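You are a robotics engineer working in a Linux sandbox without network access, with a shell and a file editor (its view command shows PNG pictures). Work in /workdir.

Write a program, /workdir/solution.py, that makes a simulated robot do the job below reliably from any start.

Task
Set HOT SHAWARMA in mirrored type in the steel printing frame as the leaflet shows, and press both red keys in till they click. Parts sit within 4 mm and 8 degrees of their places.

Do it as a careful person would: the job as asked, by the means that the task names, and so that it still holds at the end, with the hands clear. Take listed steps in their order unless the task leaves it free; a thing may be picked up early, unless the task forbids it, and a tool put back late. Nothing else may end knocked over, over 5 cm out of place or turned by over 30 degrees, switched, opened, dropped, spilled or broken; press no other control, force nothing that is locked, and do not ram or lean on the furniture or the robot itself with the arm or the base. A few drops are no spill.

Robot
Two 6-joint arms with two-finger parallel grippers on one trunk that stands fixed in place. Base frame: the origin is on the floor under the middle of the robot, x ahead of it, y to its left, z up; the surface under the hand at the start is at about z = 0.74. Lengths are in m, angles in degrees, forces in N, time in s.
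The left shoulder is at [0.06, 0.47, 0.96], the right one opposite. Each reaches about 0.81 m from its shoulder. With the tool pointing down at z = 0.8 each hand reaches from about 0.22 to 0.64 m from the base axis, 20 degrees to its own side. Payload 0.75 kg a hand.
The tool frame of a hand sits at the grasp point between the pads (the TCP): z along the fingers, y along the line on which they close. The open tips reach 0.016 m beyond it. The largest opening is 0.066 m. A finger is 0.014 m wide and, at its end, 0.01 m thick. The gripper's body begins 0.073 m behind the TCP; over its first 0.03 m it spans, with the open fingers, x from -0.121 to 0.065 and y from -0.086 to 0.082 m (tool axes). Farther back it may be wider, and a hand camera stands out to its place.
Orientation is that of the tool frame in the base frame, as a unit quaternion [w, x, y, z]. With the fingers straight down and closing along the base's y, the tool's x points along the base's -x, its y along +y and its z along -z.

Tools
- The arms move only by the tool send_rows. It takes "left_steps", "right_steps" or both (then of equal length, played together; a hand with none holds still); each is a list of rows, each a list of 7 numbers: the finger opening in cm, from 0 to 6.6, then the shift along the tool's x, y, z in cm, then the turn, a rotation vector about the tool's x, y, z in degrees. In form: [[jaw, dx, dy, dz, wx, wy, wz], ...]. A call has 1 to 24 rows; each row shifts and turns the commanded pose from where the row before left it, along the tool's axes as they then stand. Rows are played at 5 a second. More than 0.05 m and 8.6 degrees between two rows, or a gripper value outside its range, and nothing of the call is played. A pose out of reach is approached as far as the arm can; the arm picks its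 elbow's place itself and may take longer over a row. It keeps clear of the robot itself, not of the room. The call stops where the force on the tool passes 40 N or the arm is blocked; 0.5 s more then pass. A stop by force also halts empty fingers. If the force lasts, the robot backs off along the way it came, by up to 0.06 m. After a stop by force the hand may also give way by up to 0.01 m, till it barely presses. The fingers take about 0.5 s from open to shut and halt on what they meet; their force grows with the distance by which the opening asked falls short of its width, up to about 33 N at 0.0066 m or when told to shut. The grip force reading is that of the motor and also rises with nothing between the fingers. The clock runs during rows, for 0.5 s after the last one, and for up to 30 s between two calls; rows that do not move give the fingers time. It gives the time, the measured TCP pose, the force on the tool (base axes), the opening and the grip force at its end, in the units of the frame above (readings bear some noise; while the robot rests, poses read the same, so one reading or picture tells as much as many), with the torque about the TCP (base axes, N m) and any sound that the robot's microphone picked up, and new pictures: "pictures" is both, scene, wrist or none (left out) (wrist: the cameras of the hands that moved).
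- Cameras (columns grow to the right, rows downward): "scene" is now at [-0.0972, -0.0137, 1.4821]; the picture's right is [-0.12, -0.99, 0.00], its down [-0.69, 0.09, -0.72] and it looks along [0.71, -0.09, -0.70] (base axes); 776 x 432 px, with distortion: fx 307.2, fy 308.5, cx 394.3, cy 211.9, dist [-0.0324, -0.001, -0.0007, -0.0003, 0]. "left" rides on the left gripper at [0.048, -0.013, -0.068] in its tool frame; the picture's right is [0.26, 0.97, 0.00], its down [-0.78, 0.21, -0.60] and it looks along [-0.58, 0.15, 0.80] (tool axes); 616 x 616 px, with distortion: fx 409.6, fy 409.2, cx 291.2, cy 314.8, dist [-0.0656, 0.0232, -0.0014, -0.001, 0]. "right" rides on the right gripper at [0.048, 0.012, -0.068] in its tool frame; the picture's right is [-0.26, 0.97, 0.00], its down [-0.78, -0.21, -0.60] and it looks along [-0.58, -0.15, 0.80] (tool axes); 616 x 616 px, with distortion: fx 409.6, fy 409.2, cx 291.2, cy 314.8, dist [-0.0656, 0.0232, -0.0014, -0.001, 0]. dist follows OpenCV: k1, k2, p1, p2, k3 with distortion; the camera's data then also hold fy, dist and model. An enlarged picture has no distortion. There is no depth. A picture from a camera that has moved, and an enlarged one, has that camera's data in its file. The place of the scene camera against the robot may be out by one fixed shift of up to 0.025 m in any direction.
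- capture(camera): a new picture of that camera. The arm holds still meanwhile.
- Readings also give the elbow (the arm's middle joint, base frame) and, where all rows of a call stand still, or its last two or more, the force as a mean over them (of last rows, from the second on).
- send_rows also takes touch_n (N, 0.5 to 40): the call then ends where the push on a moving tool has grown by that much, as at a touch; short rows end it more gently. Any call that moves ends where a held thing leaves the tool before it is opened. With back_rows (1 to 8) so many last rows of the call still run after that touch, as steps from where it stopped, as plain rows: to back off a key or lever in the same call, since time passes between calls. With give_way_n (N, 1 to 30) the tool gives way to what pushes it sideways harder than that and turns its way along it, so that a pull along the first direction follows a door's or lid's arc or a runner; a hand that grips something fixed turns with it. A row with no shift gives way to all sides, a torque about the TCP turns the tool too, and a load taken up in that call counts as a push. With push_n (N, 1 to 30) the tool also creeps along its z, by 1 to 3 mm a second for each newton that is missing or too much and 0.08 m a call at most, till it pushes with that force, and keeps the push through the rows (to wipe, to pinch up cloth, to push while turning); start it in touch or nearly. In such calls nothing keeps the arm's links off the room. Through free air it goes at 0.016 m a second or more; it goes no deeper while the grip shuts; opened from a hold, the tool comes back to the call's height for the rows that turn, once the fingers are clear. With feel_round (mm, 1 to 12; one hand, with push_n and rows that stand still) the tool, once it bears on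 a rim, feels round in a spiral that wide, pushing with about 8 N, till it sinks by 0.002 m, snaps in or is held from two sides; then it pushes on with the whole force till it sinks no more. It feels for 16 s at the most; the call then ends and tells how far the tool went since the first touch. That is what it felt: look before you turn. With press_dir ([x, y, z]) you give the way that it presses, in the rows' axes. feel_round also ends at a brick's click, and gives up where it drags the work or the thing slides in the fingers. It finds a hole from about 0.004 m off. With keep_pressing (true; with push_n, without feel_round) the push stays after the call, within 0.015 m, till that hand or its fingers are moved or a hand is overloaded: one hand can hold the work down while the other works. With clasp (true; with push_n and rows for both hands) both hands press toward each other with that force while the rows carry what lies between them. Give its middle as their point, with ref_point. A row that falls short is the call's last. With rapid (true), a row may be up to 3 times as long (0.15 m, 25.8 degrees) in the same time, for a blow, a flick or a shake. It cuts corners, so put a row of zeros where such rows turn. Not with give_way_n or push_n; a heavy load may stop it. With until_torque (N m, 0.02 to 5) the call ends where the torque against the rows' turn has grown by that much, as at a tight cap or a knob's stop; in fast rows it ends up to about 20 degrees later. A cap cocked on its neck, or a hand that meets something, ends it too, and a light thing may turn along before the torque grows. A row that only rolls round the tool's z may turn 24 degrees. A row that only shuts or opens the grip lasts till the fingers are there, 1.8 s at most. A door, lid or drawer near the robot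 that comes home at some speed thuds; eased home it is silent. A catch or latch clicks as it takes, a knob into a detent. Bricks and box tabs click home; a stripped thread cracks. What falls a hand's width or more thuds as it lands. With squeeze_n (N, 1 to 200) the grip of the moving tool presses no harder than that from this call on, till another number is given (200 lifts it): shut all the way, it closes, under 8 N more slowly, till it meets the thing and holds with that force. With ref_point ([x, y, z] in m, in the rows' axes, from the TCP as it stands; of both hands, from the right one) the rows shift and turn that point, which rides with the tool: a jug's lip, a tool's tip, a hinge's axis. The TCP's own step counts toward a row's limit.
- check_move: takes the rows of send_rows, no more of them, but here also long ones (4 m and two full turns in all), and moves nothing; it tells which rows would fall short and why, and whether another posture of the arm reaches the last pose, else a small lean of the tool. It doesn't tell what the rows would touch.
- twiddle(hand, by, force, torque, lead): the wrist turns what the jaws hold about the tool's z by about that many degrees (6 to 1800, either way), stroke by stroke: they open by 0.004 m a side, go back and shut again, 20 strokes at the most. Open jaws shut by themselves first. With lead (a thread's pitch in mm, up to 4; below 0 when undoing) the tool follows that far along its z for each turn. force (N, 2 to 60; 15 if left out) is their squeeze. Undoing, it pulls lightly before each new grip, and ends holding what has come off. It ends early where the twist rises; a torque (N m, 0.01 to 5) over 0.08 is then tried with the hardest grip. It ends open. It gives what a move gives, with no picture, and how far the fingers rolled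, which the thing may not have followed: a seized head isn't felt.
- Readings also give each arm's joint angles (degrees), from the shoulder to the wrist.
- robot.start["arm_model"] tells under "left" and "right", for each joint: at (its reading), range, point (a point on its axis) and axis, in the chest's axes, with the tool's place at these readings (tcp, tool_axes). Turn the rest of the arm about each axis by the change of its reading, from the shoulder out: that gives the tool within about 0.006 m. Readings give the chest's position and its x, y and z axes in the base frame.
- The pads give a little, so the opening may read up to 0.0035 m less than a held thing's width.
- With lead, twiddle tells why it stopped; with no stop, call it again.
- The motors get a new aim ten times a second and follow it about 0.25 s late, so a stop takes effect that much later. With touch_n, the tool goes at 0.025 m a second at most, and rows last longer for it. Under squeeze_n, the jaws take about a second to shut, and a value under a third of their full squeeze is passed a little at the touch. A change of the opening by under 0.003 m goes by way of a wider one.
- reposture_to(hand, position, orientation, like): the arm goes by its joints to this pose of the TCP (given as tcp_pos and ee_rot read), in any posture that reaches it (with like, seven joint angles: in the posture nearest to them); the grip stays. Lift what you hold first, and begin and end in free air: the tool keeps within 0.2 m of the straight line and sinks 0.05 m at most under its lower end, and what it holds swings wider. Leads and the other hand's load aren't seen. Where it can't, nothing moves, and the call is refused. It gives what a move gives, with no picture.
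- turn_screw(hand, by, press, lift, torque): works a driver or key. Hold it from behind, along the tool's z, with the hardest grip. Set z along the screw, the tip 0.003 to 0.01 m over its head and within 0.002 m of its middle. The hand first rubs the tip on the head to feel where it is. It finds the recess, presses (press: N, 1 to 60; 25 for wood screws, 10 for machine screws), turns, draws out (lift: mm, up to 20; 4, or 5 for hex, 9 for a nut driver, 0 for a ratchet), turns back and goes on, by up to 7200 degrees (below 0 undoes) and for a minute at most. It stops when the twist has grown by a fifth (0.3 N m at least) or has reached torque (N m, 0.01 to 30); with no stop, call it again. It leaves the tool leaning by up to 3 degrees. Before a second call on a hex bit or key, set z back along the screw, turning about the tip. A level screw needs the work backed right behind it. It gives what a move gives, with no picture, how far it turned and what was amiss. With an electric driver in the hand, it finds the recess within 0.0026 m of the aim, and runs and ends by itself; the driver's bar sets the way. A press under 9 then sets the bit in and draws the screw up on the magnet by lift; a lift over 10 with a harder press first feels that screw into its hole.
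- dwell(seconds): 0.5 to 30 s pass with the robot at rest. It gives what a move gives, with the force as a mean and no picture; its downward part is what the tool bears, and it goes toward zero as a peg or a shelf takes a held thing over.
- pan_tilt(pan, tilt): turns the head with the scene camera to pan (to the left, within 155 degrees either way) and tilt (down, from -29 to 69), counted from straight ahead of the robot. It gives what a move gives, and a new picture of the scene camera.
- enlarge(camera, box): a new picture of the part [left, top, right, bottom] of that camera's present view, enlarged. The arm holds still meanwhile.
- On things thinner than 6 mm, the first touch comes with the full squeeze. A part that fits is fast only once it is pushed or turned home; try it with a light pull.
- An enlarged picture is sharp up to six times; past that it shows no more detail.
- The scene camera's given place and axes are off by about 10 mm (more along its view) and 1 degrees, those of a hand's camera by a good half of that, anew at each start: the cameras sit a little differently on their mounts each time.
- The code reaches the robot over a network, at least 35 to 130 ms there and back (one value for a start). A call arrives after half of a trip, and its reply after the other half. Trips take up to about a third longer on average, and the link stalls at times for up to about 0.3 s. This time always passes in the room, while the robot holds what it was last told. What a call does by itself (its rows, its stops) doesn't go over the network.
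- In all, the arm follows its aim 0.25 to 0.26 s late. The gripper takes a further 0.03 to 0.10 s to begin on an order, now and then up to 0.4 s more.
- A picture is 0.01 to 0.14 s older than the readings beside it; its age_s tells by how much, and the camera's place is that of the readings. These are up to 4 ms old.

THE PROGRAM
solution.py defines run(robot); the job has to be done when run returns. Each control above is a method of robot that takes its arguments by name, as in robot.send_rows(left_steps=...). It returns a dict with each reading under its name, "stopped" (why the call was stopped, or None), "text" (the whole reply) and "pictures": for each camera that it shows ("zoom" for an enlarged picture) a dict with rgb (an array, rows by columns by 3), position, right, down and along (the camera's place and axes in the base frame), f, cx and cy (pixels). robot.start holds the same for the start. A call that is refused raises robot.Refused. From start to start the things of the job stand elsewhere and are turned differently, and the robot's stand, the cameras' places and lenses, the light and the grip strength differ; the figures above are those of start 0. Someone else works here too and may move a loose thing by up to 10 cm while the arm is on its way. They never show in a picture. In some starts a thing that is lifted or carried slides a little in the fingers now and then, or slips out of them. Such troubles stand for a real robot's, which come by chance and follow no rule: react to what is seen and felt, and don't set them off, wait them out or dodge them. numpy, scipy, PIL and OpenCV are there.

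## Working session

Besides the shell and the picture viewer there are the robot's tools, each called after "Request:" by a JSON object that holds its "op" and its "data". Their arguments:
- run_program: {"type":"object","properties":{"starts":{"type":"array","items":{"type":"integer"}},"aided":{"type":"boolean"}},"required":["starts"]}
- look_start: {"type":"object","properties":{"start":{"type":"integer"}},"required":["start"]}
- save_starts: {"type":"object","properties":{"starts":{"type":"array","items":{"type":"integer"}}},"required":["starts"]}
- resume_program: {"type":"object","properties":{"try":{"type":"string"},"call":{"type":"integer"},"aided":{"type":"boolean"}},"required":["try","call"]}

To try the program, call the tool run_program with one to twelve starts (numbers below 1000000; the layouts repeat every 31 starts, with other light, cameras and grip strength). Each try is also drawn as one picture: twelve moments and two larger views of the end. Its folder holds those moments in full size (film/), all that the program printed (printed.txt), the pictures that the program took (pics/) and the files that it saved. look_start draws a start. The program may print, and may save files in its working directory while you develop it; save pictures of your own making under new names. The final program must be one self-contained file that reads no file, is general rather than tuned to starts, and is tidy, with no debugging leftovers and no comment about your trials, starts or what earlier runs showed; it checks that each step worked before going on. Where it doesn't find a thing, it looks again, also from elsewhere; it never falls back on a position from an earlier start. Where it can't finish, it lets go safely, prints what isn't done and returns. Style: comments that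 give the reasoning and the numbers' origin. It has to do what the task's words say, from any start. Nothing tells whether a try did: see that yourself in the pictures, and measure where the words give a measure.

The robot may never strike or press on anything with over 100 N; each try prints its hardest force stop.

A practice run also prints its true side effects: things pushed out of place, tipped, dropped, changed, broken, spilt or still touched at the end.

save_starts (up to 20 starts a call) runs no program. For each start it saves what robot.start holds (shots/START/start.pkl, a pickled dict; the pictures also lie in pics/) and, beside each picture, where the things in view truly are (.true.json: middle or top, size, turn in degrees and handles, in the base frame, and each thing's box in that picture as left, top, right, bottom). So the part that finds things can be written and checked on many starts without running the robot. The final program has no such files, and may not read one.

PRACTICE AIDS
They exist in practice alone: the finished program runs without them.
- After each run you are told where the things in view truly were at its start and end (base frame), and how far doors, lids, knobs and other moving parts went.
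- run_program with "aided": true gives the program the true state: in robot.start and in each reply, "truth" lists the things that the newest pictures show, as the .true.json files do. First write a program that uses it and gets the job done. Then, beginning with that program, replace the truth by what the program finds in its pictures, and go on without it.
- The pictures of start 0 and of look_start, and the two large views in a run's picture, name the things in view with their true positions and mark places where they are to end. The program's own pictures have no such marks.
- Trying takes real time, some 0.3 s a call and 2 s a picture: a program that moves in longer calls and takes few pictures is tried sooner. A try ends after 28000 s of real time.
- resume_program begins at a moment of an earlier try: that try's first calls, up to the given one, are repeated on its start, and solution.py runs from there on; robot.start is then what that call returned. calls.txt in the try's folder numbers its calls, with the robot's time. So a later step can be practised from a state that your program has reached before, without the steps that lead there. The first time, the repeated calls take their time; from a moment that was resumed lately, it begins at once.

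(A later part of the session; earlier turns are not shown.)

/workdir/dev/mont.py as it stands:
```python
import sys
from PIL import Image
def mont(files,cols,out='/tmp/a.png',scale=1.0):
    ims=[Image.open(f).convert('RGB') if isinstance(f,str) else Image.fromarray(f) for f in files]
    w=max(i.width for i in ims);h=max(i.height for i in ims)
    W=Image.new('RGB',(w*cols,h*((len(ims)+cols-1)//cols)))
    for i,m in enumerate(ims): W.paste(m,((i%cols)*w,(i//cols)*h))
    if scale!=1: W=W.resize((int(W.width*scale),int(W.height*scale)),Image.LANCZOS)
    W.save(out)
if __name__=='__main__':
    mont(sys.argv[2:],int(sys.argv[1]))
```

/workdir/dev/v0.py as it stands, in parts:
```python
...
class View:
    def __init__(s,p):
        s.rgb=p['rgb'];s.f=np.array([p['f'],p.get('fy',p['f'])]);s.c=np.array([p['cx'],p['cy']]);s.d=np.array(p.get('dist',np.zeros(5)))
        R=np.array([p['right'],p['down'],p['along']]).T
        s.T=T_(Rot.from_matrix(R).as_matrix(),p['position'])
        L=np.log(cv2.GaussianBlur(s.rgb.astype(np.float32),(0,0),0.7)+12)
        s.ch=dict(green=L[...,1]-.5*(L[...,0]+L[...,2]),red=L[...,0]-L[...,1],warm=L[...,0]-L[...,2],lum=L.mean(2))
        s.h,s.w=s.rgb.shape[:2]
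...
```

View /tmp/a.png

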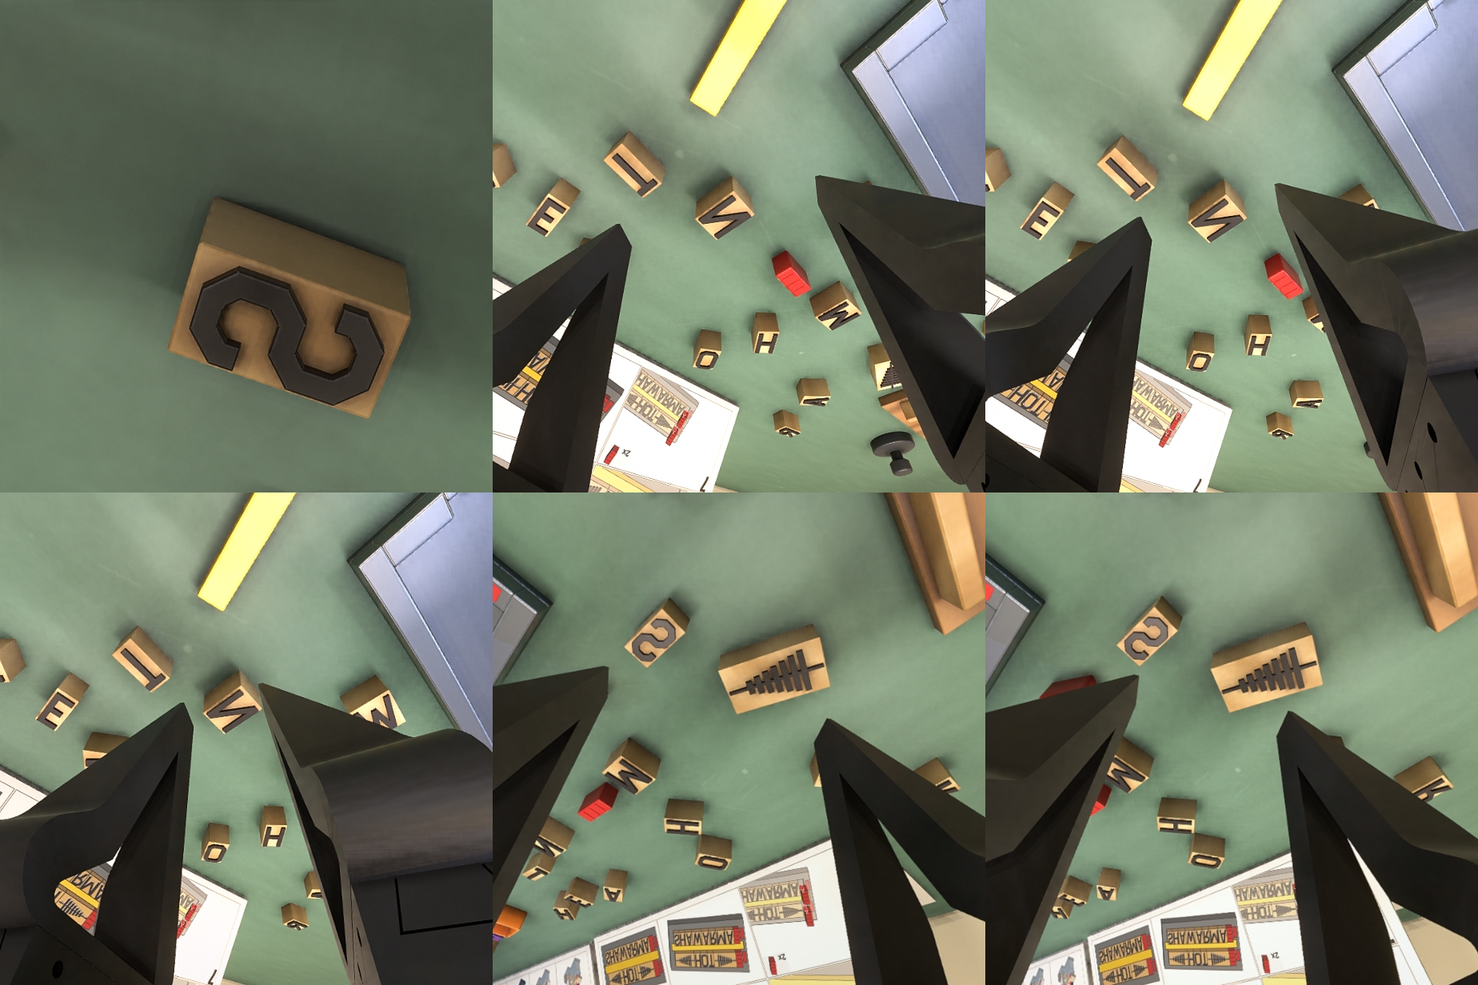

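View /tmp/b.png

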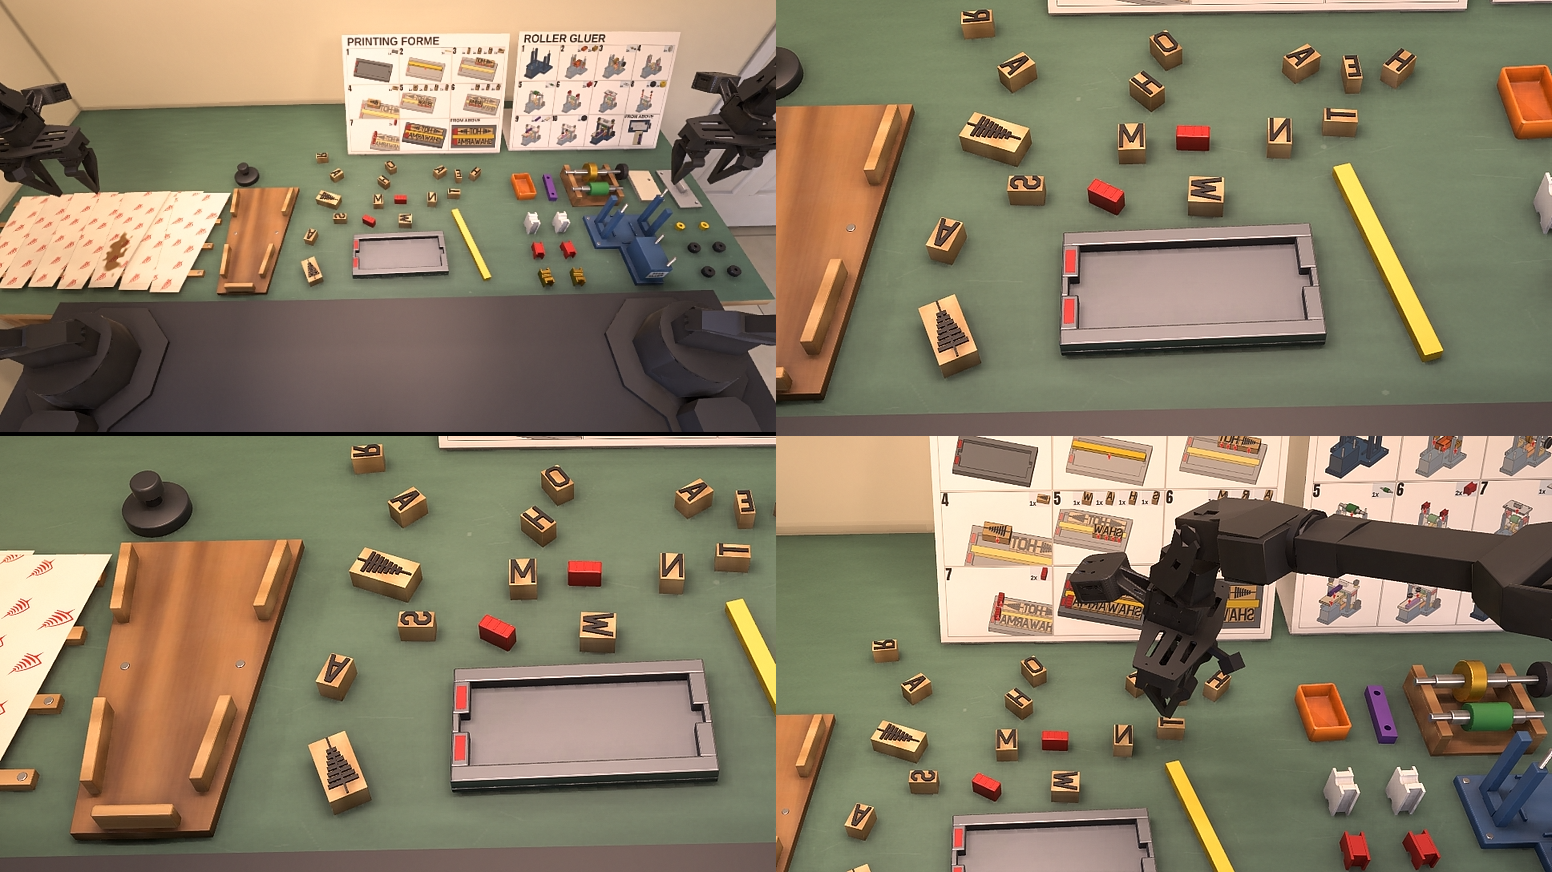

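View /tmp/c.png

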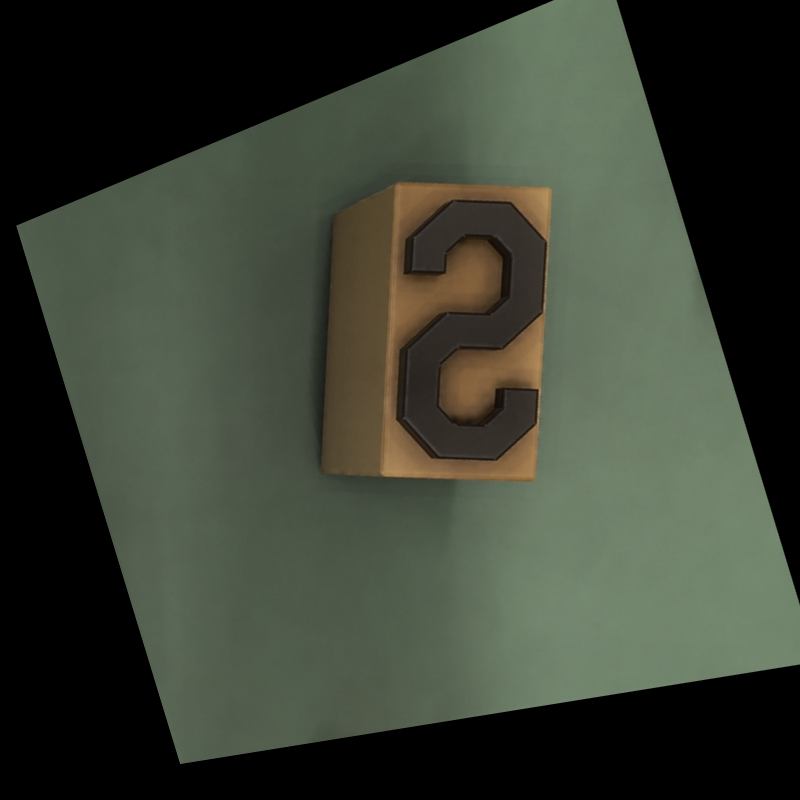

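```bash
mkdir -p /workdir/src; cd /workdir/src; cat > a_geom.py <<'EOF'
import itertools

import cv2
import numpy as np
from scipy.ndimage import map_coordinates
from scipy.spatial.transform import Rotation

MM = 0.001
DEG = np.pi / 180
UP = np.array([0.0, 0.0, 1.0])


# ----------------------------------------------------------------------------
# Rigid motions. A pose is a 4x4 matrix; a twist is (shift, rotation vector).
# ----------------------------------------------------------------------------

def pose(rotation=None, position=(0, 0, 0)):
    T = np.eye(4)
    if rotation is not None:
        T[:3, :3] = rotation
    T[:3, 3] = position
    return T


def inv(T):
    return pose(T[:3, :3].T, -T[:3, :3].T @ T[:3, 3])


def apply(T, points):
    return np.asarray(points) @ T[:3, :3].T + T[:3, 3]


def turn(vector):
    return cv2.Rodrigues(np.array(vector, float))[0]


def turn_of(rotation):
    return Rotation.from_matrix(rotation).as_rotvec()


def from_twist(twist):
    return pose(turn(twist[3:]), twist[:3])


def twist_of(T):
    return np.r_[T[:3, 3], turn_of(T[:3, :3])]


def shift(x=0.0, y=0.0, z=0.0):
    return pose(None, (x, y, z))


def spin(x=0.0, y=0.0, z=0.0):
    return pose(turn((x, y, z)))


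def yaw_of(T):
    return np.arctan2(T[1, 0], T[0, 0])


def wrap(angle, period=2 * np.pi):
    return (angle + period / 2) % period - period / 2


def adjoint(T):
    """Carries a twist from T's own axes into those that T is given in."""
    R = T[:3, :3]
    return np.block([[R, np.cross(T[:3, 3], R, axisb=0, axisc=0)], [np.zeros((3, 3)), R]])


def spread(shifts, turns):
    """Covariance of a twist from its standard deviations in mm and degrees."""
    return np.diag(np.r_[np.ones(3) * shifts * MM, np.ones(3) * turns * DEG] ** 2)


def box_corners(low, high):
    return np.array(list(itertools.product(*zip(low, high))), float)

EOF
cat > b_model.py <<'EOF'

# ----------------------------------------------------------------------------
# The parts, as measured in enlarged pictures. Each has its origin in the middle
# of its underside, x along the line of type and y towards the letter's head.
# ----------------------------------------------------------------------------

TABLE = 0.74
DEPTH = 30 * MM          # every block and key, across the line
SHOULDER = 21 * MM       # height of the wooden body
FACE = 23 * MM           # height of the raised letter
FRAME_HALF = np.array([103.2, 53.2]) * MM
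BED_HALF = np.array([89.2, 39.2]) * MM
RIM = 18 * MM
BED = 6 * MM
NOTCH_HALF = np.array([97.2, 8.6]) * MM
LINE_Y = 23.6 * MM       # half the bar, 0.6 mm of play, half a block
MARK_X, MARK_HALF = -96.3 * MM, np.array([4.0, 11.0]) * MM   # red marks at the key end


def both_sides(half):
    return half + [(-x, y) for x, y in half[::-1]]


def both_ends(half):
    return half + [(-x, -y) for x, y in half]


def spit_outline():
    """A 53 mm rod with seven slices of meat, 5 mm apart, that grow towards +x."""
    top = [(-26.3, 0.8)]
    for i in range(7):
        x, y = -13.75 + 5 * i, 4 + 4 * i / 3
        top += [(x - 1.65, 0.8), (x - 1.65, y), (x + 1.65, y), (x + 1.65, 0.8)]
    top.append((26.3, 0.8))
    return top + [(x, -y) for x, y in top[::-1]]


# Width in mm, then the outline of the mirrored letter and those of its holes.
# N and E are spare type: they are known only so as not to be taken for others.
TYPE = {
    "H": (18, both_sides([(4.4, 1.7), (4.4, 13), (7.8, 13), (7.8, -13), (4.4, -13), (4.4, -1.7)])),
    "O": (19, both_sides([(4.5, 13), (8.3, 9.2), (8.3, -9.2), (4.5, -13)]),
          both_sides([(3.1, 9.6), (4.9, 7.8), (4.9, -7.8), (3.1, -9.6)])),
    "T": (15, both_sides([(6.3, 13), (6.3, 9.6), (1.7, 9.6), (1.7, -13)])),
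    "S": (16, both_ends([(-6.8, 5.5), (-6.8, 9.1), (-2.9, 13), (2.9, 13), (6.8, 9.1), (6.8, 2.1),
                         (3, -1.7), (-1.5, -1.7), (-3.4, -3.6), (-3.4, -7.7), (-1.5, -9.6),
                         (1.5, -9.6), (3.4, -7.7), (3.4, -5.5)])),
    "A": (20, both_sides([(2.9, 13), (8.5, -13), (5.1, -13), (3.7, -6.8)]),
          [(0, 8.6), (2.9, -3.5), (-2.9, -3.5)]),
    "W": (27, both_sides([(1.8, 8.3), (5.1, -5.8), (8.4, 13), (12, 13), (7.4, -13), (3, -13), (0.1, -0.2)])),
    "R": (17, [(7.3, 13), (7.3, -13), (3.9, -13), (3.9, -1.8), (1, -1.8), (-3.5, -13), (-7.3, -13),
               (-3.1, -1.8), (-7.3, 2.1), (-7.3, 9.2), (-3.5, 13)],
          [(3.9, 9.6), (3.9, 1.6), (-2.1, 1.6), (-3.9, 3.4), (-3.9, 7.8), (-2.1, 9.6)]),
    "M": (24, both_sides([(0.1, -2.2), (6.2, 13), (10.8, 13), (10.8, -13), (7.4, -13), (7.4, 5.8), (1.6, -7.4)])),
    "N": (21, both_ends([(-9.3, 13), (-5.9, 13), (-5.9, -6.2), (5.6, 13), (9.3, 13)][:4] + [(9.3, 13)])),
    "E": (14, [(5.8, 13), (5.8, 9.6), (-2.4, 9.6), (-2.4, 1.7), (-5.8, 1.7), (-5.8, 13)]),
    "spit": (55, spit_outline()),
}
TYPE["N"] = (21, both_ends([(-9.3, 13), (-5.9, 13), (-5.9, -6.2), (5.6, 13), (9.3, 13)]))
TYPE["E"] = (14, [(-5.8, 13), (5.8, 13), (5.8, 9.6), (-2.4, 9.6), (-2.4, 1.7), (4, 1.7), (4, -1.7),
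                  (-2.4, -1.7), (-2.4, -9.6), (5.8, -9.6), (5.8, -13), (-5.8, -13)])
SIZE = {name: np.array([spec[0] * MM, DEPTH, SHOULDER]) for name, spec in TYPE.items()}
SIZE.update(key=np.array([14, 30, 20]) * MM, bar=np.array([193, 16, 12]) * MM,
            frame=np.r_[2 * FRAME_HALF, RIM])
SAME_BOTH_WAYS = {"H", "O", "S", "N", "key", "bar"}


def corners(name, margin=0.0):
    w, d, h = SIZE[name]
    top = FACE if name in TYPE else h
    return box_corners((-w / 2 - margin, -d / 2 - margin, 0), (w / 2 + margin, d / 2 + margin, top + margin))


class Edges:
    """Sample points on the edges that a part shows to a camera. Across each, in the
    direction `out`, one colour channel of the picture is expected to fall."""

    def __init__(self, gap):
        self.gap, self.rows = gap, []

    def add(self, a, b, out, channel):
        a, b = np.array(a, float), np.array(b, float)
        length = np.linalg.norm(b - a)
        count = int(round(length / self.gap))
        for t in (np.arange(count) + 1) / (count + 1):
            self.rows.append(np.r_[a + t * (b - a), (b - a) / length, out, CHANNELS.index(channel)])

    def add_box(self, size, eye, outline, crease=None, foot=True):
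        """A box's outline against the background, and the creases round its top."""
        half, middle = size / 2, size[2] / 2 * UP
        axes = np.eye(3)
        for i, j in ((0, 1), (0, 2), (1, 2)):
            for si, sj in itertools.product((-1, 1), repeat=2):
                ni, nj, along = si * axes[i], sj * axes[j], axes[3 - i - j] * half
                centre = middle + (ni + nj) * half
                seen_i, seen_j = (eye - centre) @ ni > 0, (eye - centre) @ nj > 0
                if seen_i != seen_j and (foot or nj[2] >= 0):
                    self.add(centre - along, centre + along, nj if seen_i else ni, outline)
                elif seen_i and seen_j and nj[2] > 0 and crease:
                    self.add(centre - along, centre + along, ni, crease)

    def array(self):
        return np.array(self.rows).reshape(-1, 10)


def part_edges(name, eye):
    """Edges of a part seen from `eye` (in the part's axes)."""
    if name == "frame":
        return frame_edges(eye)
    edges = Edges(4 * MM if name == "bar" else 1.6 * MM)
    edges.add_box(SIZE[name], eye, {"key": "red", "bar": "yellow"}.get(name, "wood"),
                  "bright" if name in TYPE else None)
    for k, outline in enumerate(TYPE[name][1:] if name in TYPE and eye[2] > FACE else ()):
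        points = np.array(outline, float) * MM
        clockwise = cv2.contourArea(np.float32(outline), True) < 0
        for a, b in zip(points, np.roll(points, -1, axis=0)):
            into_ink = np.array([b[1] - a[1], a[0] - b[0], 0]) * (1 if clockwise == (k == 0) else -1)
            into_ink /= np.linalg.norm(into_ink)
            # The letter's flanks are dark too, so a flank that faces the eye ends at its foot.
            z = SHOULDER if (eye[:2] - a) @ into_ink[:2] < 0 else FACE
            edges.add((*a, z), (*b, z), into_ink, "ink")
    return edges.array()


def frame_edges(eye):
    edges = Edges(3.5 * MM)
    bevel = 0.3 * MM    # the rounded edges show this far inside the sharp ones
    edges.add_box(SIZE["frame"] - bevel * np.array([2, 2, 0]), eye, "steel")
    (a, b), (an, bn) = BED_HALF + bevel, NOTCH_HALF + bevel
    for s in (-1, 1):
        # An inner wall is dark, and makes an edge where enough of it is in view.
        if b - s * eye[1] > 0.12 * eye[2]:
            edges.add((-a, s * b, RIM), (a, s * b, RIM), (0, -s, 0), "bright")
        if a - s * eye[0] > 0.12 * eye[2]:
            for t in (-1, 1):
                edges.add((s * a, t * bn, RIM), (s * a, t * b, RIM), (-s, 0, 0), "bright")
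    edges.gap = 2 * MM
    ring = np.array([(1, 1), (1, -1), (-1, -1), (-1, 1), (1, 1)])
    for y in (-LINE_Y, LINE_Y):
        for p, q in zip(ring, ring[1:]):
            edges.add((*(p * MARK_HALF + (MARK_X, y)), RIM), (*(q * MARK_HALF + (MARK_X, y)), RIM),
                      (*(p + q) / 2, 0), "red")
    return edges.array()

EOF
cat > c_view.py <<'EOF'

# ----------------------------------------------------------------------------
# Pictures
# ----------------------------------------------------------------------------

# Logarithms of colour ratios change little with shade. Beside each channel is
# the least fall per pixel that counts as an edge, some three times the grain.
CHANNELS = ["wood", "ink", "red", "yellow", "steel", "bright"]
LEAST_FALL = np.array([0.035, 0.04, 0.06, 0.04, 0.012, 0.04])


class View:
    """One picture, its lens, and where its camera stood (`T`, in the world)."""

    def __init__(self, picture):
        self.rgb = picture["rgb"]
        self.size = np.array(self.rgb.shape[1::-1])
        self.f = np.array([picture["f"], picture.get("fy", picture["f"])])
        self.centre = np.array([picture["cx"], picture["cy"]])
        self.dist = np.array(picture.get("dist", np.zeros(5)))
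        axes = np.array([picture["right"], picture["down"], picture["along"]]).T
        self.T = pose(Rotation.from_matrix(axes).as_matrix(), picture["position"])
        self.hidden = np.zeros(self.rgb.shape[:2], np.uint8)
        # The offset of 12 grey levels keeps the grain of dark places from blowing up.
        r, g, b = cv2.split(np.log(cv2.GaussianBlur(np.float32(self.rgb), (0, 0), 0.8) + 12))
        self.channels = [r - (g + b) / 2, r - b + 0.5 * r, r - g, (r + g) / 2 - b, (r + b) / 2 - g, (r + g + b) / 3]

    def project(self, points):
        """Pixels of points given in the camera's axes."""
        p = points[..., :2] / np.maximum(points[..., 2:], 1e-3)
        x, y = p[..., 0], p[..., 1]
        r2 = np.minimum(x * x + y * y, 2.5)    # the lens formula folds back far outside the picture
        k1, k2, p1, p2 = self.dist[:4]
        k = 1 + k1 * r2 + k2 * r2 * r2
        return self.centre + self.f * np.stack([x * k + 2 * p1 * x * y + p2 * (r2 + 2 * x * x),
                                                y * k + 2 * p2 * x * y + p1 * (r2 + 2 * y * y)], -1)

    def pixels(self, points):
        return self.project(apply(inv(self.T), points))

    def inside(self, pixels, border=3):
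        return np.all((pixels >= border) & (pixels <= self.size - 1 - border), -1)

    def cover(self, mask, points, border=3):
        """Paints the convex body with these corners (camera's axes) into the mask."""
        hull = cv2.convexHull(np.int32(np.clip(self.project(points), -5000, 5000)))
        cv2.fillConvexPoly(mask, hull, 1)
        if border:
            cv2.polylines(mask, [hull], True, 1, 2 * border)
        return mask

    def plan(self, image, grid, z, outside=0.0):
        """The image as it would look from straight above, for things at height z."""
        pixels = np.float32(self.pixels(grid.points(z)))
        return cv2.remap(np.float32(image), pixels[..., 0], pixels[..., 1], cv2.INTER_LINEAR,
                         borderValue=(outside,) * 3)


class Grid:
    """A patch of the table in cells; columns run along x and rows along y."""

    def __init__(self, low, high, cell):
        self.low, self.cell = np.array(low[:2], float), cell
        self.xs, self.ys = (np.arange(low[i], high[i], cell) for i in (0, 1))

    def points(self, z):
        x, y = np.meshgrid(self.xs, self.ys)
        return np.stack([x, y, np.full_like(x, z)], -1)

    def cells(self, points):
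        return (np.asarray(points)[..., :2] - self.low) / self.cell


def seek_edges(view, T, edges, reach, hidden):
    """Looks up to `reach` pixels to either side of each edge sample for the steepest fall.
    Gives the points in view, the normals, the pixels found and whether each is a true edge."""
    at = view.project(apply(T, edges[:, :3]))
    ok = view.inside(at) & (apply(T, edges[:, :3])[:, 2] > 0.015)
    ok[ok] = hidden[np.int32(at[ok, 1]), np.int32(at[ok, 0])] == 0
    edges, at = edges[ok], at[ok]
    along, out = (view.project(apply(T, edges[:, :3] + 1e-4 * edges[:, k:k + 3])) - at for k in (3, 6))
    normal = along[:, ::-1] * (-1, 1) / (np.linalg.norm(along, axis=1, keepdims=True) + 1e-12)
    normal *= np.where((normal * out).sum(1) < 0, -1, 1)[:, None]
    steps = np.arange(-reach - 1, reach + 1.01, 0.5)
    line = at[:, None] + normal[:, None] * steps[:, None]
    profile = np.zeros(line.shape[:2])
    channel = np.int32(edges[:, 9])
    for c in set(channel):
        rows = line[channel == c]
        profile[channel == c] = map_coordinates(view.channels[c], (rows[..., 1], rows[..., 0]),
                                                order=1, mode="nearest")
    fall = profile[:, :-2] - profile[:, 2:]
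    cell = np.int32(np.clip(line[:, 1:-1], 0, view.size - 1))
    fall[hidden[cell[..., 1], cell[..., 0]] > 0] = 0
    # Of two like edges the nearer is the likelier one.
    best = np.clip((fall * (1 - 0.5 * (steps[1:-1] / (reach + 1)) ** 2)).argmax(1), 1, fall.shape[1] - 2)
    before, peak, after = (fall[np.arange(len(at)), best + k] for k in (-1, 0, 1))
    offset = steps[best + 1] + 0.5 * np.clip(0.5 * (before - after) / np.minimum(before - 2 * peak + after, -1e-6), -1, 1)
    return edges[:, :3], normal, at + normal * offset[:, None], peak > LEAST_FALL[channel]


class Fit:
    """A model laid over a picture. T is its pose in the camera's axes; `weight` is the inverse
    covariance that the picture alone gives to a twist of it, and `pull` the gradient that is
    left; `share` of the `count` edge samples in view lie on an edge."""

    def __init__(self, view, edges_from, T, prior, reach, hidden=None, flaw=0.15 * MM):
        hidden = view.hidden if hidden is None else hidden
        first, stiffness = T, np.linalg.inv(prior)
        self.weight, self.pull, self.share, self.count = np.zeros((6, 6)), np.zeros(6), 0.0, 0
        reaches = [reach * 0.6 ** k for k in range(12) if reach * 0.6 ** k > 3]
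        for reach in reaches[:1] + reaches + [3, 3]:
            edges = edges_from(inv(T)[:3, 3])
            points, normal, found, sharp = seek_edges(view, T, edges, reach, hidden)
            self.count = len(points)
            if sharp.sum() < 8:
                self.weight, self.pull, self.share = np.zeros((6, 6)), np.zeros(6), 0.0
                break
            for _ in range(3):
                seen = apply(T, points)
                at = view.project(seen)
                miss = ((found - at) * normal).sum(1)
                slope = np.stack([((view.project(apply(T, points + 1e-5 * axis)) - at) * normal).sum(1)
                                  for axis in np.eye(3)], 1) / 1e-5
                J = np.c_[slope, np.cross(points, slope)]
                noise = np.hypot(0.4, flaw * view.f[0] / seen[:, 2])
                scale = np.maximum(noise, reach / 4)
                # Neighbouring samples err alike, so together they count as some 40 at the most.
                w = sharp / (1 + (miss / scale) ** 2) ** 2 / scale ** 2 * min(1.0, 40 / sharp.sum())
                self.weight = J.T @ (J * w[:, None])
                step = np.linalg.solve(self.weight + stiffness, J.T @ (w * miss) - stiffness @ twist_of(inv(first) @ T))
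                T = T @ from_twist(step)
                self.pull = J.T @ (w * miss) - self.weight @ step
            self.share = np.mean(sharp & (np.abs(miss) < 1.8 * noise))
        self.T = T
        self.covariance = np.linalg.inv(self.weight + stiffness)

    def good(self, share=0.5):
        return self.share >= share and self.share * self.count >= 20


def fit_part(view, name, T, prior, reach, hidden=None):
    return Fit(view, lambda eye: part_edges(name, eye), T, prior, reach, hidden)

EOF
cd ../dev; cat > lib.py <<'EOF'
import glob,pickle,json,sys
exec(''.join(open(f).read() for f in sorted(glob.glob('/workdir/src/*.py'))),globals())
np.set_printoptions(suppress=True,linewidth=200,precision=3)
from mont import mont
def tname(n):
    if n.startswith('letter'): return n.split()[1].upper()
    return {'steel printing frame':'frame','yellow spacing bar':'bar','spit picture block':'spit','red locking key':'key'}.get(n)
def tpose(t): return shift(t['centre'][0],t['centre'][1],TABLE)@spin(z=t['yaw']*DEG)
def truth(s):
    return [(tname(t['name']),tpose(t)) for t in json.load(open(f'/workdir/shots/{s%31}/pics/000_scene.true.json'))['things']]
def draw(im,view,name,T,col=(0,0,255),r=0):
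    E=part_edges(name,inv(T)[:3,3]);Q=apply(T,E[:,:3]);u=view.project(Q[Q[:,2]>.015])
    for x in u[view.inside(u)]: cv2.circle(im,(int(round(x[0])),int(round(x[1]))),r,col,-1)
    return im
EOF
cat > t6.py <<'EOF'
from lib import *
L=pickle.load(open('../runs/007_start1/log.pkl','rb'))
for e in L:
    if e.get('tag')=='cal': print(e['truth']);break
s=pickle.load(open('../runs/007_start1/start.pkl','rb'))
print(type(s['truth']),str(s['truth'])[:700])
print(str(L[3].get('truth'))[:600])
EOF
python3 t6.py | cut -c1-900
```

```text
[{'name': 'steel printing frame', 'centre': [0.324, -0.026, 0.749], 'size': [0.206, 0.106, 0.018], 'yaw': -89.0, 'tilt': 0, 'foot_top_z': [0.74, 0.758]}, {'name': 'yellow spacing bar', 'centre': [0.352, -0.187, 0.746], 'size': [0.193, 0.016, 0.012], 'yaw': 15.0, 'tilt': 0, 'foot_top_z': [0.74, 0.752]}, {'name': 'spit picture block', 'centre': [0.483, 0.144, 0.752], 'size': [0.055, 0.03, 0.023], 'yaw': 68.0, 'tilt': 0, 'foot_top_z': [0.74, 0.763]}, {'name': 'letter h block', 'centre': [0.562, -0.23, 0.752], 'size': [0.018, 0.03, 0.023], 'yaw': 47.0, 'tilt': 0, 'foot_top_z': [0.74, 0.763]}, {'name': 'letter o block', 'centre': [0.592, -0.01, 0.752], 'size': [0.019, 0.03, 0.023], 'yaw': -59.0, 'tilt': 0, 'foot_top_z': [0.74, 0.763]}, {'name': 'letter t block', 'centre': [0.495, -0.166, 0.752], 'size': [0.015, 0.03, 0.023], 'yaw': -5.0, 'tilt': 0, 'foot_top_z': [0.74, 0.763]}, {'name': 'spit
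<class 'list'> [{'name': 'steel printing frame', 'centre': [0.324, -0.026, 0.749], 'size': [0.206, 0.106, 0.018], 'yaw': -89.0, 'tilt': 0, 'foot_top_z': [0.74, 0.758]}, {'name': 'yellow spacing bar', 'centre': [0.352, -0.187, 0.746], 'size': [0.193, 0.016, 0.012], 'yaw': 15.0, 'tilt': 0, 'foot_top_z': [0.74, 0.752]}, {'name': 'spit picture block', 'centre': [0.483, 0.144, 0.752], 'size': [0.055, 0.03, 0.023], 'yaw': 68.0, 'tilt': 0, 'foot_top_z': [0.74, 0.763]}, {'name': 'letter h block', 'centre': [0.562, -0.23, 0.752], 'size': [0.018, 0.03, 0.023], 'yaw': 47.0, 'tilt': 0, 'foot_top_z': [0.74, 0.763]}, {'name': 'letter o block', 'centre': [0.592, -0.01, 0.752], 'size': [0.019, 0.03, 0.023], 'yaw': -59.0, 
None
```

```bash
cd /workdir/dev; cat > t7.py <<'EOF'
from lib import *
import matplotlib
EOF
python3 t7.py; cat > t7.py <<'EOF'
from lib import *
ims=[]
def ch(rgb):
    f=cv2.GaussianBlur(np.float32(rgb),(0,0),.8)
    l=np.log(f+12);gr=l[...,1]-(l[...,0]+l[...,2])/2
    lo,hi=np.percentile(gr,[70,92]);t=np.median(f[(gr>=lo)&(gr<=hi)],0)
    l=l-np.log(t+12)
    return t,l[...,0]-l[...,1],l[...,1]-l[...,2]
for s in (1,9,11,13):
    L=[e for e in pickle.load(open(f'../runs/007_start{s}/log.pkl','rb')) if 'tag' in e]
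    for e in ([e for e in L if e['tag']=='s3']+[e for e in L if e['tag']=='cal'][7::13]):
        t,a,b=ch(e['pic']['rgb']);print(s,e['side'],t)
        H=np.histogram2d(b.ravel(),a.ravel(),bins=(150,150),range=((-1,2),(-.5,2.5)))[0]
        im=cv2.applyColorMap(np.uint8(np.clip(np.log1p(H)*35,0,255)),cv2.COLORMAP_INFERNO)[::-1,:,::-1].copy()
        im=cv2.resize(im,(300,300),interpolation=0)
        for k in range(0,300,50): im[k,::3]=255;im[::3,k]=255
        ims+=[cv2.resize(e['pic']['rgb'],(300,300)),im]
mont(ims,6)
EOF
python3 t7.py
```

```text
1 scene [122.779 132.694 104.117]
1 right [132.415 156.225 128.365]
1 left [128.74  153.851 127.19 ]
9 scene [114.774 129.916  93.18 ]
9 right [114.032 123.619  89.763]
9 left [105.473 117.708  82.139]
11 scene [ 99.596 113.368  82.574]
11 right [105.192 120.941  89.526]
11 left [108.67  112.224  77.483]
13 scene [ 84.085 102.345  78.4  ]
13 right [125.532 141.579 104.369]
13 left [106.343 124.883  93.386]Traceback (most recent call last):
  File "/workdir/dev/t7.py", line 2, in <module>
    import matplotlib
ModuleNotFoundError: No module named 'matplotlib'
```

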